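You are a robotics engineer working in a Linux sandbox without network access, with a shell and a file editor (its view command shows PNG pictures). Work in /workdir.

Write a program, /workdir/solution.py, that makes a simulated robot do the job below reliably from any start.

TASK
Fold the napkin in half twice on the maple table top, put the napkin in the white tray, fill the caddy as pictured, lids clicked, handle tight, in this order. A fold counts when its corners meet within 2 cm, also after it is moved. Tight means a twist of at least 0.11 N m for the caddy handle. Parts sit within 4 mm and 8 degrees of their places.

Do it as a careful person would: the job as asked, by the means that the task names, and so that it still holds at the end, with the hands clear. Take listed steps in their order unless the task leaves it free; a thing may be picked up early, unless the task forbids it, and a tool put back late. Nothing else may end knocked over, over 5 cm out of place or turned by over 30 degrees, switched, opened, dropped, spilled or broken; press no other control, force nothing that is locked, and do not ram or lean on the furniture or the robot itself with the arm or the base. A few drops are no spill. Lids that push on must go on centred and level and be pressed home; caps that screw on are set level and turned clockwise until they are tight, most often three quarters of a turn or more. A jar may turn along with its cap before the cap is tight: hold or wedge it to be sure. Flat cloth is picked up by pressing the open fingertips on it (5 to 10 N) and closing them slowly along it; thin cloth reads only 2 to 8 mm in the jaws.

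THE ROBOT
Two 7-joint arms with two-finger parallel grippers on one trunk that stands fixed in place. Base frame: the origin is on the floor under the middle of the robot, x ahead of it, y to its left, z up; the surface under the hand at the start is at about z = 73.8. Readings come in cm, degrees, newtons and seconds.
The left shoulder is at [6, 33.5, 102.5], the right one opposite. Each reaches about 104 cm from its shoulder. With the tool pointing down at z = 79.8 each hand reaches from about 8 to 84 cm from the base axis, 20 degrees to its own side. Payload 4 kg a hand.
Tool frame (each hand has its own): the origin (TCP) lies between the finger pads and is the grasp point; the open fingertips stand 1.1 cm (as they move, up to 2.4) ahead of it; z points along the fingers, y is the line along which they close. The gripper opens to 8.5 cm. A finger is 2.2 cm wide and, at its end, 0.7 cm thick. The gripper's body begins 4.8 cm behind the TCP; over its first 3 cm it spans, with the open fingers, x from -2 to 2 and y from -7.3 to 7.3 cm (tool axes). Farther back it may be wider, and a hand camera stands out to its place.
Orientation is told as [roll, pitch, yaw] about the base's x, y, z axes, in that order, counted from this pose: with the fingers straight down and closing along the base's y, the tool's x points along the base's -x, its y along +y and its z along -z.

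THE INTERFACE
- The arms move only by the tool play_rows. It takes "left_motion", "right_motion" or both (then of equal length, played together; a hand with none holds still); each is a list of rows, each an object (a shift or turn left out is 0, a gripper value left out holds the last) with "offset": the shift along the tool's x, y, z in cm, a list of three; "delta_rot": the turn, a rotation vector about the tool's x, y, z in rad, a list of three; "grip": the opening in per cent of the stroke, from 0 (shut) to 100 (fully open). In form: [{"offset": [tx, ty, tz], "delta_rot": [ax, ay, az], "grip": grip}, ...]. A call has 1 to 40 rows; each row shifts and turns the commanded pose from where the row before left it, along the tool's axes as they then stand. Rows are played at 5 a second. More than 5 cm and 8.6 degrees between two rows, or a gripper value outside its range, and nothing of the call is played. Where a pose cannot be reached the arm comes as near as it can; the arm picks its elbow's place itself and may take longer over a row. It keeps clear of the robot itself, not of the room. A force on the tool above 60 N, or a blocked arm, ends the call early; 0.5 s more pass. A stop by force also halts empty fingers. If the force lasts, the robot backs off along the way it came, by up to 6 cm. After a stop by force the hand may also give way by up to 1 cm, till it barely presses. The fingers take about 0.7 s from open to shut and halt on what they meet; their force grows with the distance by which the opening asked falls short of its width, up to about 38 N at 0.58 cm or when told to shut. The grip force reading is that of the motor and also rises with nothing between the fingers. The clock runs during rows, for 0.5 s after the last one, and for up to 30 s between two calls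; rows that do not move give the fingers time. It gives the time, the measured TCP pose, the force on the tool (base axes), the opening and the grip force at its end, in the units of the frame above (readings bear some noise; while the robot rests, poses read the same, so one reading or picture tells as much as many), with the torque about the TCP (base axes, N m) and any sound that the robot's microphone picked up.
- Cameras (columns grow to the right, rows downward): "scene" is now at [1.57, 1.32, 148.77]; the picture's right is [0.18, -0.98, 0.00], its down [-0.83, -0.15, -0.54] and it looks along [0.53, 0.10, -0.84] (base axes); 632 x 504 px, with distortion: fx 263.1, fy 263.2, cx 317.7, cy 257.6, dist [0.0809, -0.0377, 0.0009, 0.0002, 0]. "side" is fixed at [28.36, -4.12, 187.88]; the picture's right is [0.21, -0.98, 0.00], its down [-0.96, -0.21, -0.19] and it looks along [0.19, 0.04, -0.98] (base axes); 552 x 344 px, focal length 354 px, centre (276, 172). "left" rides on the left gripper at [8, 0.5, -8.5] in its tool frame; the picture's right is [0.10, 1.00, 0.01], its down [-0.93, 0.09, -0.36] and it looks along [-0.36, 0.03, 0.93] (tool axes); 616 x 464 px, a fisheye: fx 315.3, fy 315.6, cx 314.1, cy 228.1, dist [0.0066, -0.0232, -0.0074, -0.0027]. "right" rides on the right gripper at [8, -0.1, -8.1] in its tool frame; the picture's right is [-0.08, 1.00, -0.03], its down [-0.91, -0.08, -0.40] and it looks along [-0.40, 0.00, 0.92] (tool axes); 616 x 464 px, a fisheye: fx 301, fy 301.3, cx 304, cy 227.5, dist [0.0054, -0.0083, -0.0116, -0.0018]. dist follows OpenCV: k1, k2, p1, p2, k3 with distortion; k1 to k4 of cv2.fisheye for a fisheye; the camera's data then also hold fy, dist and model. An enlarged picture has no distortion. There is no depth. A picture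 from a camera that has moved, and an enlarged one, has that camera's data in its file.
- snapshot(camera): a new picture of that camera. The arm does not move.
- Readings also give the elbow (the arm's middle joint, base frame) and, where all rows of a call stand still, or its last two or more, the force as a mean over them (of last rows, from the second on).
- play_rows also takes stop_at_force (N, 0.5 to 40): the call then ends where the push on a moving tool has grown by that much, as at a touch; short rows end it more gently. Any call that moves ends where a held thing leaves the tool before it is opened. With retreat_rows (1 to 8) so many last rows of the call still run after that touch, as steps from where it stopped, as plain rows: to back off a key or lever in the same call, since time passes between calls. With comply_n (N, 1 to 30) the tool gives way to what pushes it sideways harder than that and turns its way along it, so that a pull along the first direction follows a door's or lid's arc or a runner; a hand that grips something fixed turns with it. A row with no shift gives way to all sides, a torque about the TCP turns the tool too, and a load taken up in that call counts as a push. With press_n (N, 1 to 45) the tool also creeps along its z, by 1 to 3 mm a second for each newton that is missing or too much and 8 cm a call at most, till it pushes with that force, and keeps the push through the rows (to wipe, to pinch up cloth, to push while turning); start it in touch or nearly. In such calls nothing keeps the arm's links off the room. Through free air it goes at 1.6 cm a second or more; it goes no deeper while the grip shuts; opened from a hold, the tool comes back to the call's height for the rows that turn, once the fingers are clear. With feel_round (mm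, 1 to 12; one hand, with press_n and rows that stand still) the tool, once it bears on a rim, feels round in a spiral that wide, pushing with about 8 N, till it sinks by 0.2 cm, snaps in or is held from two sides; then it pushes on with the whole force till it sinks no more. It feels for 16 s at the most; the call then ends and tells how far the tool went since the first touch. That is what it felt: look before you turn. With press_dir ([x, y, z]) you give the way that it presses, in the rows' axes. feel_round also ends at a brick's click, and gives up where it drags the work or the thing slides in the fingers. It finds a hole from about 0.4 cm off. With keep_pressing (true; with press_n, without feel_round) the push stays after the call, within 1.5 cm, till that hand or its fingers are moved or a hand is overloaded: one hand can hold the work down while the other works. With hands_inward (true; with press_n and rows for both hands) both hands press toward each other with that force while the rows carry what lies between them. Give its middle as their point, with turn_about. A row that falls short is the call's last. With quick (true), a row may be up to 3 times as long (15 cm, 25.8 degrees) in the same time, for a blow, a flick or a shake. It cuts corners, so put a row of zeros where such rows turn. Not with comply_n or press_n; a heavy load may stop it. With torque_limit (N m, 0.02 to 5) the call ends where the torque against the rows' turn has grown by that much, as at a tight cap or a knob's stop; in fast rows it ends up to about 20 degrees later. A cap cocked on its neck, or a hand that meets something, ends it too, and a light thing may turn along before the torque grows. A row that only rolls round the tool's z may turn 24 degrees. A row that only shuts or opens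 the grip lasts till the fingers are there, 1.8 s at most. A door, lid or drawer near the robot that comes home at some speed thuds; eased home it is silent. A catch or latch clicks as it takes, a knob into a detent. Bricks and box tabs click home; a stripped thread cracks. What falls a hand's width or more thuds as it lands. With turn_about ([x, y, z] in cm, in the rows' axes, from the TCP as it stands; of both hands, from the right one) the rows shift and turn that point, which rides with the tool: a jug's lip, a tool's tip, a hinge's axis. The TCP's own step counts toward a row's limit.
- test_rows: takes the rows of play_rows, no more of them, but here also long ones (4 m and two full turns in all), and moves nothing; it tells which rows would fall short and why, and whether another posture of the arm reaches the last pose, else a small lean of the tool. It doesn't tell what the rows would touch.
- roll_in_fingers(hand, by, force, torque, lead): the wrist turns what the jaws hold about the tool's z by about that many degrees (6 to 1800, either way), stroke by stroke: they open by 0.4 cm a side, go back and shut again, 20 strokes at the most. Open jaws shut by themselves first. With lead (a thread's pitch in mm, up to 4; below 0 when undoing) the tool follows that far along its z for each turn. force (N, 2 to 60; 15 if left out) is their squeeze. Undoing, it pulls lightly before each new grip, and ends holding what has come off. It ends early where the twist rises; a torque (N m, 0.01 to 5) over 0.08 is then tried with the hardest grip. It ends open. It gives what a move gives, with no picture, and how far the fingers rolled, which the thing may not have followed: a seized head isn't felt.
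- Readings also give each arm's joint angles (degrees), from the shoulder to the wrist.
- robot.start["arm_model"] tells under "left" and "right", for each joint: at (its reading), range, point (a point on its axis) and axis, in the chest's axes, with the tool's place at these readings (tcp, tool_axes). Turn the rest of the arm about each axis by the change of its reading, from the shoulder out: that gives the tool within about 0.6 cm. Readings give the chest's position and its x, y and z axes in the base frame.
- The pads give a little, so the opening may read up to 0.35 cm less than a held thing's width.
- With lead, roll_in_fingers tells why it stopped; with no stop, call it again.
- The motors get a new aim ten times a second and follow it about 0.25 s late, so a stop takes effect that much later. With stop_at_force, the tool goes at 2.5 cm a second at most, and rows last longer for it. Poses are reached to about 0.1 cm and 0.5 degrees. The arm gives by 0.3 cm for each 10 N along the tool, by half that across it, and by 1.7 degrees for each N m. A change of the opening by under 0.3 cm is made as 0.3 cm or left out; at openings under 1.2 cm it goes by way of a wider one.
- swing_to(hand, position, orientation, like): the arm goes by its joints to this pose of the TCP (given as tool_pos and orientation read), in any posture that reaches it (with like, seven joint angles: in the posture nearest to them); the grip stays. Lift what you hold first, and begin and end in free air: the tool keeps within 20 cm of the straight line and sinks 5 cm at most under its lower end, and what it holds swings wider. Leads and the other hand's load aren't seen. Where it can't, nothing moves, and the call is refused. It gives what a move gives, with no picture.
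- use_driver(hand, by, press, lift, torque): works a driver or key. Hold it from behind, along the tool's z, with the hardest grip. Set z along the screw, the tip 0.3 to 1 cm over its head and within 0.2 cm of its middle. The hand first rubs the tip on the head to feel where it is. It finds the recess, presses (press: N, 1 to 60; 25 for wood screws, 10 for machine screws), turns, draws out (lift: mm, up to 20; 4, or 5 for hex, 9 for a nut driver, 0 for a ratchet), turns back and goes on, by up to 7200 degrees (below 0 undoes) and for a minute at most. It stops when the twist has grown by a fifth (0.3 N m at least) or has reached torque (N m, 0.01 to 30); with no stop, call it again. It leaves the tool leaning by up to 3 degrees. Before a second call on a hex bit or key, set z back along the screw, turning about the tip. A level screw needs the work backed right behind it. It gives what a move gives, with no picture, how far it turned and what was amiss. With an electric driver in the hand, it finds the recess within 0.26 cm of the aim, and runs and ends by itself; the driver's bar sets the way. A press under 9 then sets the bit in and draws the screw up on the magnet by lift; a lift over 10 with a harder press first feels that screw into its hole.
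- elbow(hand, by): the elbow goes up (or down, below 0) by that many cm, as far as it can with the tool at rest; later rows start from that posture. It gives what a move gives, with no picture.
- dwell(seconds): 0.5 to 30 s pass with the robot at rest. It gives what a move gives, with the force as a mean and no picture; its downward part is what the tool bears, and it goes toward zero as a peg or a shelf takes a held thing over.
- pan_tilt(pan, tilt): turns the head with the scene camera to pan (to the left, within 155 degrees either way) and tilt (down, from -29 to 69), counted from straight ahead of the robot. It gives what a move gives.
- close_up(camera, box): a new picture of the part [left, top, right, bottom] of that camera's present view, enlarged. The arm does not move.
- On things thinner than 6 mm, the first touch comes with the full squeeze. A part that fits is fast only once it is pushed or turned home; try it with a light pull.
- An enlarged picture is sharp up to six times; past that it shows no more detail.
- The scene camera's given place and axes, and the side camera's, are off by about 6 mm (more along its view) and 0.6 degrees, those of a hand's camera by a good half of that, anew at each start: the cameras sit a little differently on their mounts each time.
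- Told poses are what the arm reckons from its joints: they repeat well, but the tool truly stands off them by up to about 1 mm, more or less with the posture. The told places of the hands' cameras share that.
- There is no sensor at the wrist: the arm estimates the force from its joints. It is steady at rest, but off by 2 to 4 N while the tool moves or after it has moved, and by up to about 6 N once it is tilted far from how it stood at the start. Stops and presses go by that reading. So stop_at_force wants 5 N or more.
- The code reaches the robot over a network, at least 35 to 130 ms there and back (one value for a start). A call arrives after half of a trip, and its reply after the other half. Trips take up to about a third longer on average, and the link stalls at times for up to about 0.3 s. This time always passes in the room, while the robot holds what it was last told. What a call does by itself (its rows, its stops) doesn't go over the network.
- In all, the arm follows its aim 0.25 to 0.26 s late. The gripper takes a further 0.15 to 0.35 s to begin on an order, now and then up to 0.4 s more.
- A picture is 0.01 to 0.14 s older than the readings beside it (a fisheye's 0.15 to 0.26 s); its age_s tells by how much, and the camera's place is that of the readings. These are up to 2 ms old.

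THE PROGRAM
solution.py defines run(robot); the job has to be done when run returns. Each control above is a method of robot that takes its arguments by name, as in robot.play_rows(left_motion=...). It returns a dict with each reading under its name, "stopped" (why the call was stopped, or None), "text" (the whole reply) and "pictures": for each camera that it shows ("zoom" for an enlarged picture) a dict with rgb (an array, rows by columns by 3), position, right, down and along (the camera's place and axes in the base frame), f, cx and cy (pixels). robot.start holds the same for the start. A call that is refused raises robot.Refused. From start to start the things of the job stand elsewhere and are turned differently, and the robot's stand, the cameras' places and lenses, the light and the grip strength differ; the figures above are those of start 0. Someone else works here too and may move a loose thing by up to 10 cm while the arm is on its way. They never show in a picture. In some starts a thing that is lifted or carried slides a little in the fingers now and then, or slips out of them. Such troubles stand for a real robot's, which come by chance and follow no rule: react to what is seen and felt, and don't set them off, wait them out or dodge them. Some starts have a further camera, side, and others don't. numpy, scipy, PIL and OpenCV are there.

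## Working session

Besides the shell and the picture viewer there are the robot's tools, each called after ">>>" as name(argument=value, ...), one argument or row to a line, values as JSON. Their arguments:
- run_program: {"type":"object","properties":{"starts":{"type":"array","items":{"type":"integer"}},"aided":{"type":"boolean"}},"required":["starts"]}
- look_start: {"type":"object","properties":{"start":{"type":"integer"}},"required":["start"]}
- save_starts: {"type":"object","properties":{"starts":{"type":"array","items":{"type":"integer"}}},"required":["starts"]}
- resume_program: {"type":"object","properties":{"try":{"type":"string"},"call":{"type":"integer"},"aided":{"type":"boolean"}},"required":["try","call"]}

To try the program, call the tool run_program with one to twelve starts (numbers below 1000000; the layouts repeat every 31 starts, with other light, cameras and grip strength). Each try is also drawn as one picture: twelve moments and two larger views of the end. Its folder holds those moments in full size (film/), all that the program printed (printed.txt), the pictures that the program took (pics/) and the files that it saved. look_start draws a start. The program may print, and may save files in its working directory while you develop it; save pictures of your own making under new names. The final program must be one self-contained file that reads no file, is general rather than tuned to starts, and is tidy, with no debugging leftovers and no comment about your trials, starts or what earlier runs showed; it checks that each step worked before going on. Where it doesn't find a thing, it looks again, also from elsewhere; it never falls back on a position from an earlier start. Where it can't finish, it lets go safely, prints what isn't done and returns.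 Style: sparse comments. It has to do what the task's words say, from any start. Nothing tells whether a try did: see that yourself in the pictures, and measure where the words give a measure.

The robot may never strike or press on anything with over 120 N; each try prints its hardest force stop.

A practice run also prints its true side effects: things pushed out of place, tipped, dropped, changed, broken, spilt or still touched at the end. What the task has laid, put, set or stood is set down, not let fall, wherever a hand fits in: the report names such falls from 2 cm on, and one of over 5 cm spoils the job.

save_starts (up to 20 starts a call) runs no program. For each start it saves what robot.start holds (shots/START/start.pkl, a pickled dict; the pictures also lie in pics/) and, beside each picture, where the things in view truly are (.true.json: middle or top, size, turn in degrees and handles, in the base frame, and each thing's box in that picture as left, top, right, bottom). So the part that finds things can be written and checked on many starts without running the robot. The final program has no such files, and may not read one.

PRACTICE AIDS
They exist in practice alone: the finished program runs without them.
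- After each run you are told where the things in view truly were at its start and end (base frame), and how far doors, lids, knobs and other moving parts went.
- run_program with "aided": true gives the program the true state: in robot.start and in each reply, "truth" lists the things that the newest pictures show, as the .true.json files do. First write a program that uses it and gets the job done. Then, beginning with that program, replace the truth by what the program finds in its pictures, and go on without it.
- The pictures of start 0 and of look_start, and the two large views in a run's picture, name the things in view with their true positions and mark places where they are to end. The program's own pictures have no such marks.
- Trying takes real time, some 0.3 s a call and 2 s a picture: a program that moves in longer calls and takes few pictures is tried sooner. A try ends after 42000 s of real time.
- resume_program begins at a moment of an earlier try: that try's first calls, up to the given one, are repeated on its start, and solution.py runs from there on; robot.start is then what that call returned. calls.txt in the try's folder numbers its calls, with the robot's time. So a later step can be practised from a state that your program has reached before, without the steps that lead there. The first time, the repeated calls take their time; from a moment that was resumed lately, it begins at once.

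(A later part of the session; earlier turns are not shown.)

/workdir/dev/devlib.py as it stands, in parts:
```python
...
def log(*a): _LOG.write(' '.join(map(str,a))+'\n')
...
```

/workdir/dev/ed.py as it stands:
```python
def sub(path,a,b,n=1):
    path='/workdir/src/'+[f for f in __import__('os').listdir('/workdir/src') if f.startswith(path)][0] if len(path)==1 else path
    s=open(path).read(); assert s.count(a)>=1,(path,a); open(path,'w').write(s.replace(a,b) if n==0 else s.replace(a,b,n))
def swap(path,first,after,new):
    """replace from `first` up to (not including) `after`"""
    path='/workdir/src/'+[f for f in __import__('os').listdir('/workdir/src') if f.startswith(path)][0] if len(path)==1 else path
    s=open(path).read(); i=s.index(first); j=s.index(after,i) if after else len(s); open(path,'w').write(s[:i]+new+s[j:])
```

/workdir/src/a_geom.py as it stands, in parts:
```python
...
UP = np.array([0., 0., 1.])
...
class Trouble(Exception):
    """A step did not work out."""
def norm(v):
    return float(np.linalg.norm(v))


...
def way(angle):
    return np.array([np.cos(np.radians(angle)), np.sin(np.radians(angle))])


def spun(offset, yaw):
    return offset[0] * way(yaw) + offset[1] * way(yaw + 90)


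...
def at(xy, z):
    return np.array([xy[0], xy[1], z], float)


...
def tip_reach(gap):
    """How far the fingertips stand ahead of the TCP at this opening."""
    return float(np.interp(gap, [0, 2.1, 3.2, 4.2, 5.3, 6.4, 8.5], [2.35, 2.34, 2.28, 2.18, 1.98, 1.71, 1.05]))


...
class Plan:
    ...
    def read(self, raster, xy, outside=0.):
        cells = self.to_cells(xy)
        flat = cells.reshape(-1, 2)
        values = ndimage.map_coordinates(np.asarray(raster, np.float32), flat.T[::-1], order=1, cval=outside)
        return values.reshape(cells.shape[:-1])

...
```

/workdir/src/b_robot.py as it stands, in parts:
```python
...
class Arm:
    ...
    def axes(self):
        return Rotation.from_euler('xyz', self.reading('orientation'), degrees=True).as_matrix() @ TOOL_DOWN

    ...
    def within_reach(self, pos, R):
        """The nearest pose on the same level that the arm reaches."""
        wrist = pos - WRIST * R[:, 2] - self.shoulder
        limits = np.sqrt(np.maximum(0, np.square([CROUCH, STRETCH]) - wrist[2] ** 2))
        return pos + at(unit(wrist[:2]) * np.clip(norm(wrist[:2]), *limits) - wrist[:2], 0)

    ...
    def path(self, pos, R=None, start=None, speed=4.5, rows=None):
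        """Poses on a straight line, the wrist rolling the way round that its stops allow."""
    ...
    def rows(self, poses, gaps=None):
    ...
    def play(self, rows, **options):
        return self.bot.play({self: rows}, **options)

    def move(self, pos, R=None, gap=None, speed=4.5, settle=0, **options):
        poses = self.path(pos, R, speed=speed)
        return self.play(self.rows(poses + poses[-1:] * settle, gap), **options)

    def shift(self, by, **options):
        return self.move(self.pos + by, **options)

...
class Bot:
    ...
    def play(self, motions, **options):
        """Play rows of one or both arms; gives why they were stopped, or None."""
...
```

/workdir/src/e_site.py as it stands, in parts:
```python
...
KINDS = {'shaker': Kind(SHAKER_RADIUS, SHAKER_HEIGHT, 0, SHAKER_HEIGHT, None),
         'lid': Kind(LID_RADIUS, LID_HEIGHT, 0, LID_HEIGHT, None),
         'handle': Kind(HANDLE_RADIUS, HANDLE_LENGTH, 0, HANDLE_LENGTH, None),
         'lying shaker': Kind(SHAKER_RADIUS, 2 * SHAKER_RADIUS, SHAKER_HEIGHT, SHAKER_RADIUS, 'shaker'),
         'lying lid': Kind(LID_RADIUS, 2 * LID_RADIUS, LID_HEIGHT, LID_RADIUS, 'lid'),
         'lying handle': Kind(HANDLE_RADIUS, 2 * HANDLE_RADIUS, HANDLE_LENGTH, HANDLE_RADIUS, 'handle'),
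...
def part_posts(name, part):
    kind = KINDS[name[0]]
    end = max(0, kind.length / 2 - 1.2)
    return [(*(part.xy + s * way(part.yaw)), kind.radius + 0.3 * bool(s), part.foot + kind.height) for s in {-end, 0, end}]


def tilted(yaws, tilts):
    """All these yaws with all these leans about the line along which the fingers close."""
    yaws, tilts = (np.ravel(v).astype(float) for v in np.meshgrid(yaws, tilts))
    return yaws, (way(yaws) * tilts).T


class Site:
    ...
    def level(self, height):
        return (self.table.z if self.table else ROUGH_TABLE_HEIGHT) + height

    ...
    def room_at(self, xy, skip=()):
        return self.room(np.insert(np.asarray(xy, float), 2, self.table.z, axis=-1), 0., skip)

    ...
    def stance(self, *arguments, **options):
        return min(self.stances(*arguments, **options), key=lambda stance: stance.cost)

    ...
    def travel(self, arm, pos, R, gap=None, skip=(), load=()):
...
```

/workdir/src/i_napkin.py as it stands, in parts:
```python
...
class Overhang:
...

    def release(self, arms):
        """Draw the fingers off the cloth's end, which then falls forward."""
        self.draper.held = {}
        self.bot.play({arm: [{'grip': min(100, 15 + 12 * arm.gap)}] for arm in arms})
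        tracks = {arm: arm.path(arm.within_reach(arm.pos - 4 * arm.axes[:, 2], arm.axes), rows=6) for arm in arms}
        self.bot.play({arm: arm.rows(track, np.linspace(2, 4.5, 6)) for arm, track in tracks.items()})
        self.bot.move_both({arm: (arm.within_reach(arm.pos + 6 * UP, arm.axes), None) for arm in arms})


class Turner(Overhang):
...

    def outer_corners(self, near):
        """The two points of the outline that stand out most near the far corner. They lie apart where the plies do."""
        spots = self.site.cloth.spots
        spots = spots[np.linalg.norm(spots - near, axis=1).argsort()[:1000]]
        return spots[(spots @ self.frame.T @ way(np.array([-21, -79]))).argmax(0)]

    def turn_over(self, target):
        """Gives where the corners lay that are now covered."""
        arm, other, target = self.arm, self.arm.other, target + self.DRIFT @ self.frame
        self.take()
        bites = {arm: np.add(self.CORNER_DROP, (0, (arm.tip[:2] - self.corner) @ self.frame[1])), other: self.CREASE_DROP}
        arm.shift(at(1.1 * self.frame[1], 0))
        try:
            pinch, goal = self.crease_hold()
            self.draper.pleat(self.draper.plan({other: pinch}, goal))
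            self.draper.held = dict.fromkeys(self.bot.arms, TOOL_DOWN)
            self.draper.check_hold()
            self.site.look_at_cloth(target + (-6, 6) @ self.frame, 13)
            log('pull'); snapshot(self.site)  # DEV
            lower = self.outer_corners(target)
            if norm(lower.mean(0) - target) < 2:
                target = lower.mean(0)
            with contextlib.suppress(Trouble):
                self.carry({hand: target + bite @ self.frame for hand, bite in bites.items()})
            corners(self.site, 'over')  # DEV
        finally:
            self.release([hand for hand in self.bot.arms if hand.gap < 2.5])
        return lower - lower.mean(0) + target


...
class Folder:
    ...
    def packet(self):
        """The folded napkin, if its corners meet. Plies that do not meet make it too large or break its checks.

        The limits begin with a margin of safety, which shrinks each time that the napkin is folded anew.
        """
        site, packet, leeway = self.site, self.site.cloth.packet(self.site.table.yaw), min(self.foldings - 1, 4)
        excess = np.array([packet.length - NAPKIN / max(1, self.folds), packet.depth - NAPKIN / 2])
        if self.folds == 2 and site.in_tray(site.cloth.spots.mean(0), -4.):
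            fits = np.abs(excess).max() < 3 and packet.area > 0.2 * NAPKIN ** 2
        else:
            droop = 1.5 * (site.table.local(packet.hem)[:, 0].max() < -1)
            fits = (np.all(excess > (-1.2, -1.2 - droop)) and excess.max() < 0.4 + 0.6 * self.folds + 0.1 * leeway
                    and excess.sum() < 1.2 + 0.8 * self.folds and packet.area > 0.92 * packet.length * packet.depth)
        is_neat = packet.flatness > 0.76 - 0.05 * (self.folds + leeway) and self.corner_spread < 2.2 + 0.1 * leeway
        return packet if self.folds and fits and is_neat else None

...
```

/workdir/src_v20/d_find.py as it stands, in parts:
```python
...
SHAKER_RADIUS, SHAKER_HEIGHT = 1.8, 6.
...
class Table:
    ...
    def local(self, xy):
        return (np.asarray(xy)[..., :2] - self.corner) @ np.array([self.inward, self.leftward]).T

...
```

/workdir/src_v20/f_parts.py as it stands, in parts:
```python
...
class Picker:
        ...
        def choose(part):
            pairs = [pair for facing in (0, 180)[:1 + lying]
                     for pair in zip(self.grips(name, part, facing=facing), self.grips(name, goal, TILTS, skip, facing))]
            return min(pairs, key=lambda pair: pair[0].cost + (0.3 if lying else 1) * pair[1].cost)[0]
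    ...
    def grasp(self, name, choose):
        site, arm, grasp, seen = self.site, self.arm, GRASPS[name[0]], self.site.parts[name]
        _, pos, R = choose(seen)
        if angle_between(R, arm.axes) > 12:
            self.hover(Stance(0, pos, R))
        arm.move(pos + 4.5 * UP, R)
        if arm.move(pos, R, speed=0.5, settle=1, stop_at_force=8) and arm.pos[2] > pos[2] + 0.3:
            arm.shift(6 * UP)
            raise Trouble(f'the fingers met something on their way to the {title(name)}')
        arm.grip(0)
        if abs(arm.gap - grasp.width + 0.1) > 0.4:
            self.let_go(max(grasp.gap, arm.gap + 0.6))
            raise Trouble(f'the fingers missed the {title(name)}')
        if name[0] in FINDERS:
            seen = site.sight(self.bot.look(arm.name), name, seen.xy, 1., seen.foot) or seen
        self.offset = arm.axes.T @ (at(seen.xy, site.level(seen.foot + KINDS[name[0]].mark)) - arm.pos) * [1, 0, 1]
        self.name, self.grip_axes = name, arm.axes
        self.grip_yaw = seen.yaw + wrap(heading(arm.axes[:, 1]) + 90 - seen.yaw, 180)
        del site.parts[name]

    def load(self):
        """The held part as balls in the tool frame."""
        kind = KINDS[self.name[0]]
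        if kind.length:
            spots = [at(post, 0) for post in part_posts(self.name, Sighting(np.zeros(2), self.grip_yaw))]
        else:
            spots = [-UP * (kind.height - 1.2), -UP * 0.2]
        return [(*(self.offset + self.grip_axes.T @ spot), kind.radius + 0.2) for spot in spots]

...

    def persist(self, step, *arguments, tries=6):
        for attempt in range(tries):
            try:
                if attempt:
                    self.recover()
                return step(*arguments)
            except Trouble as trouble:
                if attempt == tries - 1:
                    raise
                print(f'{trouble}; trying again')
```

```bash
cd /workdir && cat src/j_main.py; cat src/h_cloth.py; cat dev/t3.py
```

```text
def give_up(site):
    """Bring down whatever the hands still hold, and let go of it."""
    for arm in site.bot.arms:
        with contextlib.suppress(Trouble):
            if arm.gap > 0.08 and arm.reading('gripper_force') > 10:
                arm.move(at(arm.pos, min(arm.pos[2], site.level(2.5))), speed=0.5, stop_at_force=6)
                arm.grip(arm.gap + 1.5)
                arm.move(arm.within_reach(arm.pos + 8 * UP, arm.axes), speed=2)


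def run(robot):
    site = Site(Bot(robot))
    to_do = ['fold the napkin twice and put it in the tray', 'fill the caddy']
    try:
        site.explore()
        site.feel_table()
        site.calibrate()
        assembly = Assembly(Picker(site))
        Folder(assembly.picker).fold_away()
        del to_do[0]
        assembly.build()
        print('The napkin lies folded in the tray and the caddy is filled.')
    except Exception as trouble:
        print(f'Stopped: {trouble}. Not done: {"; ".join(to_do)}.')
        give_up(site)
    with contextlib.suppress(Trouble):
        site.park()


NAPKIN, CHECK, HEM = 32., 1.165, 0.855

Corner = collections.namedtuple('Corner', 'xy yaw score plain')
Packet = collections.namedtuple('Packet', 'hem yaw length depth area flatness')
Border = collections.namedtuple('Border', 'xy yaw plainness')


def standard(values):
    values = values - values.mean(-1, keepdims=True)
    return values / (np.linalg.norm(values, axis=-1, keepdims=True) + 1e-9)


def checkedness(blue, window):
    """How well the samples in a window show stripes along both of its axes, from 0 to about 1."""
    waves = [np.abs(standard(blue) @ np.exp(1j * np.pi * part(window) / CHECK)) for part in (np.real, np.imag)]
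    return 2 * np.min(waves, 0) / np.sqrt(len(window))


class Cloth(Photo):
    """The checked napkin as a picture shows it."""

    def __init__(self, site, view, middle, half):
        self.table = table = site.table
        self.eye = view.eye
        self.view = view  # DEV
        super().__init__(view, middle, half, site.level(0.2), 0.15)
        self.blue = -self.tint.real - self.tint.imag
        open_top = table.in_view(view, self.xy, table.z, 5) & ~self.covered(view, table.z, site.posts(['napkin', 'tray']))
        open_top &= self.rgb.max(2) > 25
        checks = open_top & (self.blue > 0.2) & (hue_gap(self.tint, 'blue') < 35)
        checks = self.reshaped(self.reshaped(checks, cv2.MORPH_OPEN, 0.15), cv2.MORPH_CLOSE, 1.1)
        near = ndimage.distance_transform_edt(~self.largest(checks)) * self.cell
        bare = ~self.covered(view, table.z, site.posts(['napkin'])) & ~site.in_tray(self.xy, 0.)
        bare &= (table.local(self.xy)[..., 0] > -0.3) | (self.rgb.max(2) > 0.75 * np.median(self.rgb.max(2)[near < 1]))
        pale = table.woodiness(self.tint) < 0.5
        self.mask = self.largest(self.reshaped(open_top & pale & (near <= 1.9 * bare), cv2.MORPH_OPEN, 0.3))
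        self.spots = self.xy[self.mask]
        self.area = len(self.spots) * self.cell ** 2

    def reshaped(self, mask, operation, radius):
        return cv2.morphologyEx(mask.astype(np.uint8), operation, self.disc(radius)) > 0

    @staticmethod
    def largest(mask):
        labels, count = ndimage.label(mask)
        return labels == 1 + np.argmax(np.bincount(labels.ravel(), minlength=2)[1:])

    def covered(self, view, z, posts):
        """The cells that these posts hide."""
        mask = np.zeros((self.n, self.n), np.uint8)
        for *xy, radius, top in posts:
            ends = self.to_cells([xy, view.eye[:2] + (xy - view.eye[:2]) * (view.eye[2] - z) / (view.eye[2] - z - top)])
            cv2.line(mask, *np.round(ends).astype(int).tolist(), 1, int(2 * radius / self.cell) + 2)
        return mask > 0

    def pick(self, raster, places):
        cells = (places - complex(*self.origin)) / self.cell + (0.5 + 0.5j)
        return raster[cells.imag.astype(int).clip(0, self.n - 1), cells.real.astype(int).clip(0, self.n - 1)]

    def likely_corners(self):
        """Places that look like the napkin's own corners. Their edges run along yaw and yaw + 90 degrees."""
        steps = HEM + (np.arange(-2, 9) + 0.5) * CHECK / 3
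        patch = np.add.outer(steps, 1j * steps).ravel()
        patch = patch[np.abs(patch) < 4.3]
        around = np.r_[steps - 0.5j, 1j * steps - 0.5]
        first, second = ((-1) ** ((part(patch) - HEM) // CHECK) for part in (np.real, np.imag))
        patterns = standard(np.array([first + second, first - second]))
        share = self.mean(self.mask, 2.5)
        rim = self.reshaped(self.mask, cv2.MORPH_DILATE, 0.7) & (share > 0.14) & (share < 0.33)
        places, yaws = self.xy[rim] @ [1, 1j], np.arange(0, 360, 4)
        scores = np.zeros((self.n, self.n))
        kinds = np.zeros((self.n, self.n), int)
        trials = []
        for spin in np.exp(1j * np.radians(yaws)):
            inner, outer = (np.add.outer(places, offsets * spin) for offsets in (patch, around))
            shape = self.pick(self.mask, inner).mean(1) ** 2 * (1 - self.pick(self.mask, outer).mean(1))
            trials += list(np.abs(patterns @ standard(self.pick(self.blue, inner)).T) * shape)
        scores[rim], kinds[rim] = np.max(trials, 0), np.argmax(trials, 0)
        return [Corner(xy, yaws[kinds[cell] // 2], score, kinds[cell] % 2 == 0)
                for xy, cell, score in self.peaks(scores, 0.55, 6, 3.) if self.table.local(xy)[0] > -2.5]

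    @property
    def corners(self):
        """The corners that lie flat and free."""
        return [corner for corner in self.likely_corners if corner.score > 0.7]

    def near_corners(self):
        """The two corners of a whole hem that lies stretched out nearest to the robot, or none."""
        def is_hem(a, b):
            length, course = norm(a.xy - b.xy), heading(b.xy - a.xy)
            askew = max(abs(wrap(course - a.yaw)), abs(wrap(course + 90 - b.yaw)))
            if NAPKIN - 0.9 < length < NAPKIN + 1.5 and askew < 12:
                return a.score + b.score > 1.35
            return a.plain != b.plain and 22 < length < NAPKIN + 1.5 and askew < 30 and min(a.score, b.score) > 0.7

        pairs = [pair for pair in itertools.permutations(self.likely_corners, 2) if is_hem(*pair)]
        return min(pairs, key=lambda pair: self.table.local(pair[0].xy + pair[1].xy)[0], default=())

    def footprint(self):
        """The spots that are cloth even if the heap stands up and hides the table behind it."""
        sight = self.spots - self.eye[:2]
        return self.spots[self.read(self.mask, self.spots + 2.2 * sight / (self.eye[2] - self.table.z)) > 0.5]

    def border(self):
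        """Points a centimetre apart, anticlockwise round the cloth, and how plainly each lies on a flat, straight hem."""
        line = max(cv2.findContours(self.mask.astype(np.uint8), cv2.RETR_EXTERNAL, cv2.CHAIN_APPROX_NONE)[0], key=len)
        line = ndimage.gaussian_filter1d(self.to_xy(line[::-1, 0]), 2, axis=0, mode='wrap') @ [1, 1j]
        walked = np.cumsum(np.abs(line - np.roll(line, 1)))
        line = np.interp(np.arange(1, walked[-1]), walked, line)
        chords = np.roll(line, -3) - np.roll(line, 3)
        window = np.add.outer(np.arange(-7.5, 8), 1j * np.arange(1, 9)).ravel() * CHECK / 4
        blue = self.pick(self.blue, line[:, None] + np.outer(chords / np.abs(chords), window))
        plainness = checkedness(blue, window) * np.interp(np.abs(chords), [5.5, 5.85], [0, 1])
        return Border(np.c_[line.real, line.imag], np.degrees(np.angle(chords)), plainness)

    def inner_spots(self):
        depth = ndimage.distance_transform_edt(self.mask) * self.cell
        return self.xy[depth >= min(6., 0.9 * depth.max())]

    def packet(self, facing):
        """The folded cloth as a rectangle that faces about this way. The hem is its near side, from left to right."""
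        yaw = facing + wrap(cv2.minAreaRect(self.spots.astype(np.float32))[2] - facing, 90)
        ahead, aside = (self.spots @ way(yaw + np.array([0, 90]))).T
        hem = []
        for side in (1, -1):
            near = ahead[side * aside > (side * aside).max() - 4].min()
            hem.append(spun((near, side * (side * aside[ahead < near + 4]).max()), yaw))
        depths = [np.ptp(ahead[np.abs(aside - middle) < 1]) for middle in np.percentile(aside, [15, 30, 50, 70, 85])]
        return Packet(np.array(hem), heading(hem[0] - hem[1]) - 90, norm(hem[0] - hem[1]), np.median(depths), self.area,
                      max(self.regularity(self.spots.mean(0), yaw + tweak) for tweak in range(-8, 9, 2)))

    def regularity(self, middle, yaw):
        """How evenly the checks run on round about a place."""
        window = np.add.outer(np.arange(-15, 15), 1j * np.arange(-15, 15)).ravel() * CHECK / 3
        return checkedness(self.pick(self.blue, complex(*middle) + window * complex(*way(yaw))), window)

    def posts(self):
        """The heap as upright cylinders, highest in its middle."""
        depth = (ndimage.distance_transform_edt(self.mask) * self.cell)[::8, ::8]
        keep = (depth > 0.5) & ((depth < 2) | (np.indices(depth.shape) % 2 == 0).all(0))
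        return [(*xy, min(d, 2.), min(1 + d, 4.5)) for xy, d in zip(self.xy[::8, ::8][keep], depth[keep])]
@guarded
def run(bot):
    P['cap']=1500
    site=Site(bot)
    site.explore(); site.feel_table(); site.calibrate(); check(site); snapshot(site)
    p=Picker(site); A=Assembly(p); F=Folder(p); log('lane',F.lane())
    try: F.fold_away(); log('NAPKIN DONE',SPY.now)
    except Trouble as t: log('NAPKIN FAILED',t); return
    keep(bot.zoom('scene',at(site.tray.xy,site.table.z),17))
    try: A.build()
    finally: verdict(site); keep(bot.zoom('scene',at(site.caddy.xy,site.table.z+3),12))
```

```bash
cd /workdir && ls runs | tail -14; d=$(ls -d runs/154*205* | head -1); echo $d; grep -v '^  #' $d/log.txt | tail -40 | cut -c1-200; tail -12 $d/printed.txt | cut -c1-200
```

```text
152_start131
153_start131
154_start189
154_start201
154_start204
154_start205
154_start206
154_start207
154_start209
154_start210
154_start211
154_start212
154_start213
154_start214
runs/154_start205
Traceback (most recent call last):
  File "solution.py", line 2970, in run
    try: f(dev_bot(robot))
         ~^^^^^^^^^^^^^^^^
  File "solution.py", line 3049, in run
    try: A.build()
         ~~~~~~~^^
  File "solution.py", line 1687, in build
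    self.picker.persist(step, colour)
    ~~~~~~~~~~~~~~~~~~~^^^^^^^^^^^^^^
  File "solution.py", line 1477, in persist
    return step(*arguments)
  File "solution.py", line 1678, in close_shaker
    self.set_lid(colour)
    ~~~~~~~~~~~~^^^^^^^^
  File "solution.py", line 1645, in set_lid
    picker.take(name, picker.chooser(name, Sighting(site.well(colour), 0., foot=LID_SEAT), [shaker]))
    ~~~~~~~~~~~^^^^^^^^^^^^^^^^^^^^^^^^^^^^^^^^^^^^^^^^^^^^^^^^^^^^^^^^^^^^^^^^^^^^^^^^^^^^^^^^^^^^^^
  File "solution.py", line 1274, in take
    self.site.parts[name] = self.approach(name, choose)
                            ~~~~~~~~~~~~~^^^^^^^^^^^^^^
  File "solution.py", line 1259, in approach
    self.tip_over(state)
    ~~~~~~~~~~~~~^^^^^^^
  File "solution.py", line 1420, in tip_over
    self.lay_ready(name)
    ~~~~~~~~~~~~~~^^^^^^
  File "solution.py", line 1407, in lay_ready
    self.move(name, stage.xy, [stage.yaw] if KINDS[name[0]].length else ALL_ROUND)
    ~~~~~~~~~^^^^^^^^^^^^^^^^^^^^^^^^^^^^^^^^^^^^^^^^^^^^^^^^^^^^^^^^^^^^^^^^^^^^^
  File "solution.py", line 1355, in move
    self.take(name, self.chooser(name, Sighting(xy, yaws[0])))
    ~~~~~~~~~^^^^^^^^^^^^^^^^^^^^^^^^^^^^^^^^^^^^^^^^^^^^^^^^^
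  File "solution.py", line 1275, in take
    self.grasp(name, choose)
    ~~~~~~~~~~^^^^^^^^^^^^^^
  File "solution.py", line 1285, in grasp
    raise Trouble(f'the fingers met something on their way to the {title(name)}')
<run_path>.Trouble: the fingers met something on their way to the pink lid
```

```bash
cd /workdir && cat src/g_caddy.py; sed -n 1,30p src/d_find.py
```

```text
WELL_FLOOR, STUD_REST, LID_SEAT = 0.8, 3., 6.2
THREAD_PITCH, FREE_TURNS = 0.1, 5.2


class Assembly:
    """Builds the caddy: the handle, then the shakers, then their lids."""

    def __init__(self, picker):
        self.picker, self.site, self.bot, self.arm = picker, picker.site, picker.bot, picker.arm
        self.home = self.site.caddy

    def relocate_caddy(self, view):
        site = self.site
        top = site.level(CADDY_HEIGHT)
        caddy = (find_caddy(view, site.caddy.xy, 12, top, within(site.caddy.xy, 2))
                 or find_caddy(view, site.caddy.xy, 22, top, site.table.in_view))
        if not caddy:
            raise Trouble('the caddy is not in view')
        moved = norm(caddy.xy - site.caddy.xy) + abs(wrap(caddy.yaw - site.caddy.yaw)) / 12
        site.caddy = caddy
        return moved

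    def bring(self, goal, skip):
        """Carry the held part over its goal in the caddy, look at both and give the pose that seats it."""
        picker = self.picker
        for _ in range(3):
            stances = picker.placings(goal(), skip=skip)
            best = int(np.argmin([stance.cost for stance in stances]))
            aside = stances[best]._replace(pos=stances[best].pos - 3 * at(unit(stances[best].axes[:2, 0]), 0))
            view = picker.hover(aside, height=7.5)
            if picker.has_slid(view):
                raise Trouble(f'the {title(picker.name)} slid in the fingers')
            if self.relocate_caddy(view) < 1.5:
                return view, lambda mark: picker.placings(mark, [ALL_ROUND[best]], skip)[0]
        raise Trouble('the caddy keeps moving')

    def feel_in(self, stance):
        self.arm.play([{}] * 5, press_n=8, feel_round=3, press_dir=(self.arm.axes.T @ -UP).tolist())
        self.arm.move(at(self.arm.pos, stance.pos[2] - 0.4), speed=0.3, stop_at_force=6)
        return self.arm.pos[2] - stance.pos[2]

    def mount_handle(self):
        site, picker = self.site, self.picker
        picker.take(HANDLE, lambda part: picker.grips(HANDLE, part, [0])[0])

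        def goal():
            return at(site.caddy.xy, site.level(STUD_REST + HANDLE_LENGTH))

        stance = self.bring(goal, ['caddy'])[1](goal())
        if picker.lower(stance, 2.2) > 0.25 and self.feel_in(stance) > 0.25:
            raise Trouble('the handle did not go on the stud')
        picker.name = None
        site.fitted[HANDLE] = CADDY_HEIGHT + HANDLE_LENGTH

    def roll(self, angle, step=23., sink=0., **options):
        count = int(np.ceil(abs(angle) / step)) or 1
        row = {'delta_rot': [0, 0, np.radians(angle) / count], 'offset': [0, 0, sink / count]}
        return self.arm.play([row] * count, **options)

    def wound(self):
        """How far the wrist has rolled clockwise from its middle."""
        return self.arm.side * self.arm.joints[6]

    def regrip_knob(self, wound=-160.):
        """Open, roll the wrist back, and shut again round the knob where the picture shows the caddy."""
        arm, site = self.arm, self.site
        arm.grip(4.4)
        self.roll(wound - self.wound())
        self.relocate_caddy(self.bot.look(arm.name))
        arm.move(at(site.caddy.xy, site.level(11.2)), tool(yaw_and_lean(arm.axes)[0]))
        arm.grip(0)
        if arm.gap < 2.2:
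            self.picker.let_go(4.6)
            raise Trouble('the fingers missed the knob')

    def twist_of(self, angle, step):
        self.roll(angle, step, press_n=6)
        return self.arm.reading('ft_torque')[2]

    def tighten(self):
        """Turn under a light press, which keeps the caddy from turning along; true once the twist is there."""
        twists = [0.]
        while len(twists) < 15 and self.wound() < 105:
            twists.append(self.twist_of(24, 8))
            if twists[-1] > 0.15 and twists[-1] + twists[-2] > 0.36:
                twist = np.mean([self.twist_of(3, 1.5) for _ in range(10)])
                log('twists', np.array(twists), round(twist, 2))  # DEV
                if twist > 0.18:
                    return True
        return False

    def spin_on(self):
        """Run the handle down its thread in long strokes, as long as the caddy does not turn along."""
        left = 360 * FREE_TURNS
        for _ in range(9):
            before = self.site.caddy.yaw
            self.regrip_knob()
            if left < 20 or abs(wrap(self.site.caddy.yaw - before)) > 15:
                break
            angle = min(left, 155 - self.wound())
            self.arm.play([{'offset': [0, 0, 0.1]}])
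            self.roll(angle, sink=THREAD_PITCH * angle / 360)
            left -= angle

    def return_to_knob(self):
        site, picker = self.site, self.picker
        for _ in range(3):
            view = picker.hover(picker.grips(HANDLE, site.caddy._replace(foot=STUD_REST), [0])[0], 4.6)
            if self.relocate_caddy(view) < 0.5:
                break
        if not site.sight(view, HANDLE, site.caddy.xy, 1., STUD_REST - 0.3):
            del site.fitted[HANDLE]
            raise Trouble('the handle is off the stud')
        self.regrip_knob()

    def screw_handle(self):
        if HANDLE in self.site.fitted:
            self.return_to_knob()
        else:
            self.mount_handle()
            self.home = self.home._replace(xy=self.site.caddy.xy)
            self.spin_on()
        for _ in range(10):
            if self.tighten():
                return self.set_caddy_back()
            self.regrip_knob()
        self.picker.let_go(4.6)
        raise Trouble('the handle does not get tight')

    def set_caddy_back(self):
        """Where the caddy has turned along, lift it by its handle and set it down as it stood."""
        arm, site, home = self.arm, self.site, self.home
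        self.regrip_knob(60.)
        if abs(wrap(site.caddy.yaw - home.yaw)) > 10 or norm(site.caddy.xy - home.xy) > 2:
            pos, R = at(home.xy, arm.pos[2]), turn(UP, home.yaw - site.caddy.yaw) @ arm.axes
            arm.shift(0.5 * UP, speed=0.3)
            arm.move(pos + 0.5 * UP, R, speed=0.6)
            arm.move(pos - 0.3 * UP, R, speed=0.2, stop_at_force=6)
            site.caddy = home
        self.picker.let_go(4.6)

    def seat_shaker(self, colour):
        site, picker, name = self.site, self.picker, ('shaker', colour)
        picker.take(name, picker.chooser(name, Sighting(site.well(colour), 0., foot=WELL_FLOOR)))

        def goal():
            return at(site.well(colour), site.level(WELL_FLOOR + SHAKER_HEIGHT))

        stance = self.bring(goal, [])[1](goal())
        self.arm.move(at(stance.pos, self.arm.pos[2]), stance.axes)
        if picker.lower(stance, 3.) > 0.4 and self.feel_in(stance) > 0.4:
            raise Trouble(f'the {title(name)} did not go into its well')
        picker.check_hold()
        site.fitted[name] = WELL_FLOOR + SHAKER_HEIGHT
        picker.let_go()

    def set_lid(self, colour):
        """Set a lid on its shaker; one that lies there without having clicked is set anew."""
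        site, picker, name, shaker = self.site, self.picker, ('lid', colour), ('shaker', colour)
        if site.fitted.pop(name, None):
            site.parts[name] = Sighting(site.well(colour), 0., foot=LID_SEAT)
        picker.take(name, picker.chooser(name, Sighting(site.well(colour), 0., foot=LID_SEAT), [shaker]))
        top = site.level(LID_SEAT + LID_HEIGHT)
        view, seat = self.bring(lambda: at(site.well(colour), top), [shaker])
        seen = site.sight(view, shaker, site.well(colour), 0.6, WELL_FLOOR)
        log('shaker off well', seen and seen.xy - site.well(colour)) if not seen or norm(seen.xy - site.well(colour)) > 0.2 else 0  # DEV
        stance = seat(at(seen.xy if seen else site.well(colour), top))
        self.arm.move(at(stance.pos, self.arm.pos[2]), stance.axes)
        if picker.lower(stance, 2.2, 8) > 0.3 and self.feel_in(stance) > 0.3:
            raise Trouble(f'the {title(name)} does not sit on its shaker')
        picker.check_hold()
        site.fitted[name] = LID_SEAT + LID_HEIGHT
        picker.let_go(rise=2.6)

    def press_lid(self, colour, heard):
        """Press on the lid with the shut fingertips, harder each time until it clicks, and then home."""
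        site, arm = self.site, self.arm
        arm.grip(0)
        R = arm.axes
        pos = at(site.well(colour), site.level(LID_SEAT + LID_HEIGHT)) - tip_reach(0) * R[:, 2]
        pos += R[:, 0] * np.clip(15 * R[2, 0], -1, 1)
        arm.move(pos + 0.4 * UP, R, speed=1.)
        press = functools.partial(arm.play, [{}] * 5, press_dir=(R.T @ -UP).tolist())
        for force in (24, 34, 45):
            press(press_n=force)
            if self.bot.clicks > heard:
                z = arm.pos[2]  # DEV
                press(press_n=max(force, 30))
                log('lid', force, round(z - pos[2], 2), round(arm.pos[2] - pos[2], 2))  # DEV
                break
        arm.move(pos + 6 * UP, R, speed=2.)

    def close_shaker(self, colour):
        heard = self.bot.clicks
        self.set_lid(colour)
        self.press_lid(colour, heard)
        if self.bot.clicks == heard:
            raise Trouble(f'the {colour} lid did not click')

    def build(self):
        self.picker.persist(self.screw_handle, tries=8)
        for step in (self.seat_shaker, self.close_shaker):
            for colour in sorted(WELLS, key=lambda colour: -norm(self.site.well(colour) - self.arm.shoulder[:2])):
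                self.picker.persist(step, colour)


LID_RADIUS, LID_HEIGHT = 1.95, 1.4
SHAKER_RADIUS, SHAKER_HEIGHT = 1.8, 6.
CADDY_HALF, CADDY_HEIGHT = 6.5, 2.4
TRAY_HALF, TRAY_HEIGHT = 10.75, 2.
HANDLE_RADIUS, HANDLE_LENGTH = 1.4, 9.2
WELLS = {'yellow': (3.4, 3.4), 'purple': (3.4, -3.4), 'blue': (-3.4, -3.4), 'pink': (-3.4, 3.4)}
LID_PROFILE = [(-0.7, 1.8), (-0.55, 1.95), (0.7, 1.95)]
HANDLE_PROFILE = [(-4.6, 0.95), (-4.15, 1.4), (-2.5, 1.4), (-2., 0.72), (2.3, 0.72), (3.1, 1.3), (4.6, 1.4)]
FILLING_PROFILE = [(-2.3, 1.7), (2.3, 1.7)]
DOT = Outline.circle(0.27, 10)
DOTS = sum((DOT.placed(0.88 * way(60 * i)) for i in range(6)), DOT)
RING = Outline.circle(2.5) + Outline.circle(1.92, 24)
CADDY = sum((RING.placed(well) for well in WELLS.values()), Outline.square(CADDY_HALF, 0.6))
TRAY = Outline.square(TRAY_HALF, 2.)

Sighting = collections.namedtuple('Sighting', 'xy yaw score shade foot', defaults=[1., 0j, 0.])


def within(middle, radius):
    return lambda view, xy, z: np.linalg.norm(xy - middle[:2], axis=-1) < radius


def shade_of(view, outline, z):
    shades = tint(view.sample(lifted(outline.points, z))) - view.white
    return np.median(shades.real) + 1j * np.median(shades.imag)


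def has_colour(view, shade, colour):
```

```bash
cd /workdir && cat > /tmp/e.py <<'EOF'
exec(open('dev/ed.py').read())
swap('i','    def outer_corners(self, near):','    def turn_over(self, target):','''    def outer_corners(self, near):
        """The two points of the outline that stand out most near the far corner; plies that lie apart leave a notch between."""
        spots = self.site.cloth.spots
        spots = spots[np.linalg.norm(spots - near, axis=1).argsort()[:1000]]
        ends = spots[(spots @ self.frame.T @ way(np.array([-21, -79, -50]))).argmax(0)]
        notch = np.linalg.norm(spots[:, None] - np.linspace(*ends[:2], 9), axis=2).min(0).max()
        return ends[:2] if notch > 0.15 else ends[[2, 2]]

''')
sub('i','self.corner_spread < 2.2 + 0.1 * leeway','self.corner_spread < 2 + 0.1 * leeway')
swap('i','    def release(self, arms):','        self.bot.play({arm: arm.rows(track, np.linspace(2, 4.5, 6))','''    def release(self, arms, forward=np.zeros(3)):
        """Draw the fingers off the cloth's end, which then falls forward."""
        self.draper.held = {}
        self.bot.play({arm: [{'grip': min(100, 15 + 12 * arm.gap)}] for arm in arms})
        steps = {arm: forward * max(0, 2.8 + 4 * arm.axes[:, 2] @ forward) - 4 * arm.axes[:, 2] for arm in arms}
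        tracks = {arm: arm.path(arm.within_reach(arm.pos + step, arm.axes), rows=6) for arm, step in steps.items()}
''')
sub('i','''        finally:
            self.release([arm])

    def pursue''','''        finally:
            self.release([arm], at(way(poses[-1, 2]), 0))

    def pursue''')
sub('f','''        _, pos, R = choose(seen)
        if angle_between''','''        cost, pos, R = choose(seen)
        if angle_between''')
sub('f','''            arm.shift(6 * UP)
            raise Trouble(f'the fingers met''','''            arm.shift(6 * UP)
            if cost > 40 and not seen.foot and KINDS[name[0]].height < SHAKER_HEIGHT:
                self.nudge(name)
            raise Trouble(f'the fingers met''')
sub('f','''    def load(self):''','''    def nudge(self, name):
        """Push a low part that leaves the fingers no room out into the open."""
        site, arm, kind, part = self.site, self.arm, KINDS[name[0]], self.site.parts[name]
        posts, options = np.array(part_posts(name, part)), []
        for toward, aside in itertools.product(range(0, 360, 10), (-0.7, 0, 0.7)):
            track = posts[:, None, :2] + np.outer(np.arange(7), way(toward))
            room = np.minimum(site.room_at(track, [name]), site.table.local(track).min(2) - 3).min(0)
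            behind = np.abs(way(toward - part.yaw)) @ (kind.length / 2, kind.radius) if kind.length else kind.radius
            start = at(part.xy + spun((-behind - 1.6, aside), toward), site.level(0.8))
            cost, pos, R = site.stance(arm, start, tip_reach(0), *tilted(toward + np.arange(0, 360, 90), (-20, 0, 20)), 0, [name])
            cost += 60 * (room[0] - room.min()) - 8 * min(room[-1], 5) + 5 * abs(aside)
            options.append((cost, pos, R, at((behind + 6) * way(toward), 0)))
        _, pos, R, push = min(options, key=lambda option: option[0])
        log('nudge', name, round(_), push)  # DEV
        site.travel(arm, arm.within_reach(pos + 7 * UP, R), R, 0)
        if not arm.move(pos, R, speed=0.5, stop_at_force=8):
            arm.shift(push, speed=0.3, stop_at_force=8)
        arm.move(arm.within_reach(arm.pos + 7 * UP, R))

    def load(self):''')
sub('f','def persist(self, step, *arguments, tries=6):','def persist(self, step, *arguments, tries=10):')
sub('g','self.picker.persist(self.screw_handle, tries=8)','self.picker.persist(self.screw_handle)')
EOF
python3 /tmp/e.py; sed -n 1,215p src/b_robot.py
```

```text
STROKE = 8.5
UPPER_ARM, FOREARM, WRIST = 42.1, 31.5, 30.95
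CROUCH, STRETCH = 26., 72.


class Arm:
    """Readings and kinematics of one arm."""

    def __init__(self, bot, name, model):
        self.bot, self.name = bot, name
        self.side = 1 if name == 'left' else -1
        self.model, self.chest = model, np.array(bot.state['chest position'])
        self.shoulder = self.chest + at(model['point'][0], model['point'][1][2])

    def reading(self, key):
        return np.array(self.bot.state[f'{self.name}_{key}'], float)

    pos = property(lambda self: self.reading('tool_pos'))
    joints = property(lambda self: self.reading('joint angles'))
    force = property(lambda self: self.reading('force'))
    gap = property(lambda self: float(self.reading('finger_gap')))
    tip = property(lambda self: self.pos + self.axes[:, 2] * tip_reach(self.gap))
    other = property(lambda self: self.bot.right if self.side > 0 else self.bot.left)

    @property
    def axes(self):
        return Rotation.from_euler('xyz', self.reading('orientation'), degrees=True).as_matrix() @ TOOL_DOWN

    def pose_at(self, joints):
        model = self.model
        pos, R = np.array(model['tcp']), np.transpose(model['tool_axes'])
        for point, axis, change in list(zip(model['point'], model['axis'], joints - model['at']))[::-1]:
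            pos, R = point + turn(axis, change) @ (pos - point), turn(axis, change) @ R
        return self.chest + pos, R

    def stretch(self, pos, R):
        return norm(pos - WRIST * R[:, 2] - self.shoulder)

    def bearing(self, pos, R=TOOL_DOWN):
        return heading(at(pos, 0) - WRIST * R[:, 2] - self.shoulder)

    def roll_of(self, pos, R):
        """The wrist's roll at a pose, roughly; its stops lie near +-175 degrees."""
        return wrap(yaw_and_lean(R)[0] - self.bearing(pos, R) - self.side * 174)

    def strain(self, pos, axes, yaws):
        """How awkward each of many poses is for the arm."""
        wrists = pos - WRIST * axes[..., 2] - self.shoulder
        stretch = np.linalg.norm(wrists, axis=-1)
        bearing = np.arctan2(wrists[..., 1], wrists[..., 0])
        roll = np.abs(wrap(yaws - np.degrees(bearing) - self.side * 174))
        crook = np.arccos(np.clip((stretch ** 2 + FOREARM ** 2 - UPPER_ARM ** 2) / (2 * stretch * FOREARM), -1, 1))
        slope = np.arcsin(wrists[..., 2] / stretch) - crook
        forearm = np.stack([np.cos(slope) * np.cos(bearing), np.cos(slope) * np.sin(bearing), np.sin(slope)], -1)
        bend = np.degrees(np.arccos(np.clip((forearm * axes[..., 2]).sum(-1), -1, 1)))
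        elbow_ahead = np.linalg.norm(wrists[..., :2], axis=-1) - FOREARM * np.cos(slope)
        return (5 * np.maximum(0, stretch - 70) + 60 * np.maximum(0, stretch - STRETCH)
                + 6 * np.maximum(0, 32 - stretch) + 60 * np.maximum(0, CROUCH - stretch) + 7 * np.maximum(0, 3 - elbow_ahead)
                + 2 * np.maximum(0, roll - 130) + 0.03 * roll + 6 * np.maximum(0, bend - 108))

    def within_reach(self, pos, R):
        """The nearest pose on the same level that the arm reaches."""
        wrist = pos - WRIST * R[:, 2] - self.shoulder
        limits = np.sqrt(np.maximum(0, np.square([CROUCH, STRETCH]) - wrist[2] ** 2))
        return pos + at(unit(wrist[:2]) * np.clip(norm(wrist[:2]), *limits) - wrist[:2], 0)

    def detour(self, pos, R, start, speed):
        """A path that bends round the shoulder where the wrist would come too near to it."""
        poses = [start]
        for point, axes in self.path(pos, R, start, speed):
            poses += self.path(self.within_reach(point, axes), axes, poses[-1], 4.9)
        return poses[1:]

    def path(self, pos, R=None, start=None, speed=4.5, rows=None):
        """Poses on a straight line, the wrist rolling the way round that its stops allow."""
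        p0, R0 = start or (self.pos, self.axes)
        pos, R = np.asarray(pos, float), R0 if R is None else R
        (yaw0, lean0), (yaw1, lean1) = yaw_and_lean(R0), yaw_and_lean(R)
        roll0 = self.roll_of(p0, R0)
        if angle_between(R0, self.axes) < 20:
            roll0 += 360 * int((-self.side * self.joints[6] - roll0) / 270)
        swung = wrap(self.bearing(pos, R) - self.bearing(p0, R0))
        sweep = wrap(yaw1 - yaw0)
        roll1 = roll0 + sweep - swung
        if abs(roll1) > 180 and abs(sweep) > 2:
            sweep -= 360 * np.sign(roll1)
        swing = norm(lean1 - lean0)
        least = int(np.ceil(max(1, norm(pos - p0) / speed, np.hypot(abs(sweep) + 0.4 * swing, swing) / 8)))
        n = max(least, rows or 0)
        return [(p0 + (pos - p0) * s, tool(yaw0 + sweep * s, lean0 + (lean1 - lean0) * s))
                for s in np.arange(1, n + 1) / n]

    def rows(self, poses, gaps=None):
        p0, R0 = self.pos, self.axes
        rows = []
        for i, (p, R) in enumerate(poses):
            rows.append({'offset': (R0.T @ (p - p0)).tolist(), 'delta_rot': rotvec(R0.T @ R).tolist()})
            if gaps is not None:
                rows[-1]['grip'] = float(np.clip(100 * np.broadcast_to(gaps, len(poses))[i] / STROKE, 0, 100))
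            p0, R0 = p, R
        return rows

    def play(self, rows, **options):
        return self.bot.play({self: rows}, **options)

    def move(self, pos, R=None, gap=None, speed=4.5, settle=0, **options):
        poses = self.path(pos, R, speed=speed)
        return self.play(self.rows(poses + poses[-1:] * settle, gap), **options)

    def shift(self, by, **options):
        return self.move(self.pos + by, **options)

    def grip(self, gap):
        return self.play([{'grip': float(np.clip(100 * gap / STROKE, 0, 100))}])

    def raise_elbow(self):
        if abs(self.joints[2]) > 12:
            with contextlib.suppress(Trouble):
                self.bot.call('elbow', hand=self.name, by=25)

    def swing_to(self, pos, R, posture):
        angles = Rotation.from_matrix(R @ TOOL_DOWN).as_euler('xyz', degrees=True)
        self.bot.call('swing_to', hand=self.name, position=pos.tolist(), orientation=angles.tolist(), like=posture.tolist())

    def swing(self, pos, R):
        """Go to a pose by the joints, into the posture with the elbow up; from a much twisted posture in stages."""
        posture = np.array([-self.side * self.bearing(pos, R), 20, 0, 75, 0, 85, -self.side * self.roll_of(pos, R)])
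        try:
            self.swing_to(pos, R, posture)
        except Trouble:
            for joints in np.linspace(self.joints, posture, 5)[1:-1]:
                self.swing_to(*self.pose_at(joints), joints)
            self.swing_to(pos, R, posture)


class Bot:
    """The robot's controls with its latest readings."""

    def __init__(self, robot):
        self.robot = robot
        self.state = dict(robot.start)
        self.left, self.right = self.arms = [Arm(self, n, robot.start['arm_model'][n]) for n in ('left', 'right')]
        self.views = {name: View(p) for name, p in robot.start['pictures'].items()}
        self.mounts = {a.name: (a.axes.T @ (self.views[a.name].eye - a.pos), self.views[a.name].axes @ a.axes)
                       for a in self.arms}
        self.errors = {camera: np.zeros(6) for camera in self.views}
        self.whites = {camera: 0j for camera in self.views}
        self.wood = 0j
        self.clicks = 0

    def call(self, control, **arguments):
        try:
            reply = getattr(self.robot, control)(**arguments)
        except self.robot.Refused as refusal:
            raise Trouble(f'the robot refused a move: {refusal}') from refusal
        self.state.update(reply)
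        self.clicks += bool(re.search(r'heard.*(snap|click)', reply.get('text') or ''))
        return reply

    def play(self, motions, **options):
        """Play rows of one or both arms; gives why they were stopped, or None."""
        count = max(len(rows) for rows in motions.values())
        for first in range(0, count, 40):
            parts = {f'{arm.name}_motion': (rows + [{}] * (count - len(rows)))[first:first + 40]
                     for arm, rows in motions.items()}
            stopped = self.call('play_rows', **parts, **options)['stopped']
            if stopped:
                return stopped
        return None

    def move_both(self, goals, speed=4.5, gap=None, **options):
        n = max(len(arm.path(*goal, speed=speed)) for arm, goal in goals.items())
        return self.play({arm: arm.rows(arm.path(*goal, rows=n), gap) for arm, goal in goals.items()}, **options)

    def wait(self, seconds):
        self.call('dwell', seconds=seconds)

    def look(self, camera):
        self.views[camera] = View(self.call('snapshot', camera=camera)['pictures'][camera])
        return self.corrected(camera, self.views[camera])

    def corrected(self, camera, view):
        view = view.remounted(self.errors[camera], self.lens(camera).axes)
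        view.white, view.wood = self.whites[camera], self.wood
        return view

    def lens(self, camera):
        """The camera's present geometry as told, without taking a picture."""
        view = copy.copy(self.views[camera])
        if camera in self.mounts:
            arm = getattr(self, camera)
            view.eye, view.axes = arm.pos + arm.axes @ self.mounts[camera][0], self.mounts[camera][1] @ arm.axes.T
        return view

    def enlarge(self, camera, middle, share):
        size = self.views[camera].size
        half = size * share / 2
        middle = np.clip(middle, half, size - half)
        box = [int(round(v)) for v in (*(middle - half), *(middle + half))]
        return self.corrected(camera, View(self.call('close_up', camera=camera, box=box)['pictures']['zoom']))

    def zoom(self, camera, point, radius):
        lens = self.lens(camera)
        offset = np.asarray(point) - lens.eye
        depth = norm(offset) if camera in self.mounts else (offset @ lens.axes[2]) ** 2 / norm(offset)
        share = np.clip(2 * lens.focal[0] * np.arctan(radius / depth) / lens.size[1], 1 / 6, 0.9)
        return self.enlarge(camera, lens.project(point), share)

    def panorama(self):
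        whole = self.look('scene')
        share = max(0.27, whole.focal[1] / whole.size[1] / 2)
        middles = np.array(list(itertools.product((-1.5, -0.5, 0.5, 1.5), (0.5, -0.5)))) * 0.88 * share * whole.size
        return stitch(whole, [self.enlarge('scene', whole.centre + middle, share) for middle in middles])
```

```bash
cd /workdir && grep -v '^  #' runs/154_start206/log.txt | cut -c1-220 | head -70
```

```text
calib [-0.19  0.11 -0.49 -0.11 -0.37 -0.55 -0.   -0.    0.35 -0.16  0.01 -0.41] rms 0.2682643219716387 [12, 11, 7, 12, 11]
CHECK z 0.11 9 [0.24 0.13 0.08 0.21 0.1  0.15 0.16 0.11 0.13]
NAP 0 call 23 0.22
place Turner left 53 73
place Tower left 49 149
lane 43.44139443688512
strays {'yellow shaker': 0, 'blue shaker': 0, 'pink shaker': 0, 'pink lid': 0, 'yellow lid': 1}
strays {'yellow shaker': 0, 'blue shaker': 0, 'pink lid': 0, 'yellow lid': 0}
strays {'yellow shaker': 0, 'pink lid': 0, 'yellow lid': 0}
strays {'pink lid': 0, 'yellow lid': 0}
strays {'pink lid': 0}
take -74 (4.7, 14, True) proper
pinched 19 [('left', [34.5, 39.1], 0.52)]
carried [('left', 1.8, 1)]
NAP 1 call 86 0.35
NAP 2 call 88 0.32
take -152 (4.7, 14, True) proper
pinched 1 [('right', [4.2, 45.1], 0.65)]
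stretched 26.0 -> 40.7 pull 1.1 1
NAP 3 call 101 0.22
take -70 (4.7, 14, True) proper
pinched 3 [('left', [14.4, 44.0], 0.16)]
stretched 17.7 -> 25.8 pull 1.1 1
NAP 4 call 121 0.69
NAP 5 call 123 0.69
NAP 6 call 137 0.75
pinched 4 [('left', [5.4, 57.4], 0.59), ('right', [12.1, 29.2], 0.32)]
slipped ['left']
PRINT 158 the napkin slipped out of the fingers; looking again
NAP 7 call 162 0.45
NAP 8 call 164 0.4
NAP 9 call 178 0.47
take -21 (5.6, 14, False) 
pinched 1 [('right', [7.1, 39.9], 0.56)]
NAP 10 call 186 0.43
NAP 11 call 188 0.38
take -144 (4.7, 14, True) proper
pinched 1 [('left', [7.3, 46.9], 0.2)]
stretched 24.0 -> 37.1 pull 5.6 1
NAP 12 call 203 0.46
take -128 (4.7, 14, True) proper
pinched 1 [('right', [4.9, 44.3], 0.76)]
stretched 22.6 -> 30.9 pull 2.2 1
NAP 13 call 222 0.81
NAP 14 call 224 0.83
NAP 15 call 238 0.89
pinched 4 [('left', [5.4, 57.4], 0.2), ('right', [5.6, 27.6], 0.56)]
stretched 29.1 -> 31.6 pull 1.0 8
NAP 16 call 259 0.81
lengths [26.19] span 31.6 side [ 16.11 -16.01]
place Turner left 53 13
NAP 17 call 264 0.75
  half -1.0,21.6,-4.6 20.5,21.6,3.2 20.5,54.0,3.5 -0.9,53.6,-4.7 g 0.2 0.16 call 265
  down -1.0,21.7,-5.0 -1.8,21.7,-1.0 -2.1,54.2,-0.3 -1.1,53.6,-4.9 g 0.2 0.16 call 267
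  opened -0.1,21.8,-6.5 -0.6,22.3,-5.9 -0.9,53.7,-6.3 -0.1,53.6,-6.4 g 4.03 3.96 call 271
slide right 2
NAP 18 call 280 0.48 -0.1,22.2,-0.0 0.7,22.7,0.1 -2.1,52.2,-4.6 -1.5,52.1,-4.9 near [0.9 0.9 0.7 0.7] spread 30.5
packet [[-4.6, 53.1], [-0.0, 21.8]] [ 31.57  16.39 513.56   0.78]
slide right 2
NAP 19 call 288 0.49 1.9,22.3,-0.0 2.7,22.8,0.1 -2.9,52.2,-2.4 -2.7,52.2,-2.8 near [0.9 0.9 0.4 0.4] spread 30.4
packet [[-4.2, 52.7], [2.1, 21.9]] [ 31.44  16.45 523.08   0.74]
slide right 2
NAP 20 call 296 0.5 1.9,22.4,-0.0 2.7,22.9,0.1 -2.4,52.5,-0.6 -2.5,52.5,-1.0 near [0.9 0.9 0.4 0.4] spread 30.4
packet [[-3.1, 53.0], [2.0, 22.1]] [ 31.33  16.49 523.3    0.74]
  beneath 1.9,22.4,-0.0 2.7,22.9,0.1 -2.5,52.4,1.0 -2.6,52.2,0.9 g 6.05 5.99 call 302
  taken -1.8,50.8,-0.2: 2.2,22.1,-0.0 2.9,22.6,0.1 -2.4,52.9,1.1 -2.6,52.5,0.8 g 0.2 5.99 call 304
pull
NAP 21 call 311 0.46 3.0,22.7,-0.0 3.7,23.2,0.1 -1.3,53.1,2.3 -1.5,52.7,2.0 near [0.9 0.9 0.5 0.5] spread 30.9
arc 22 [[-19.0, 21.0], [-46.0, 1.0]]
  over 3.0,22.6,-0.0 3.6,23.0,0.1 2.5,25.1,3.4 2.3,25.1,3.3 g 0.2 0.16 call 313
```

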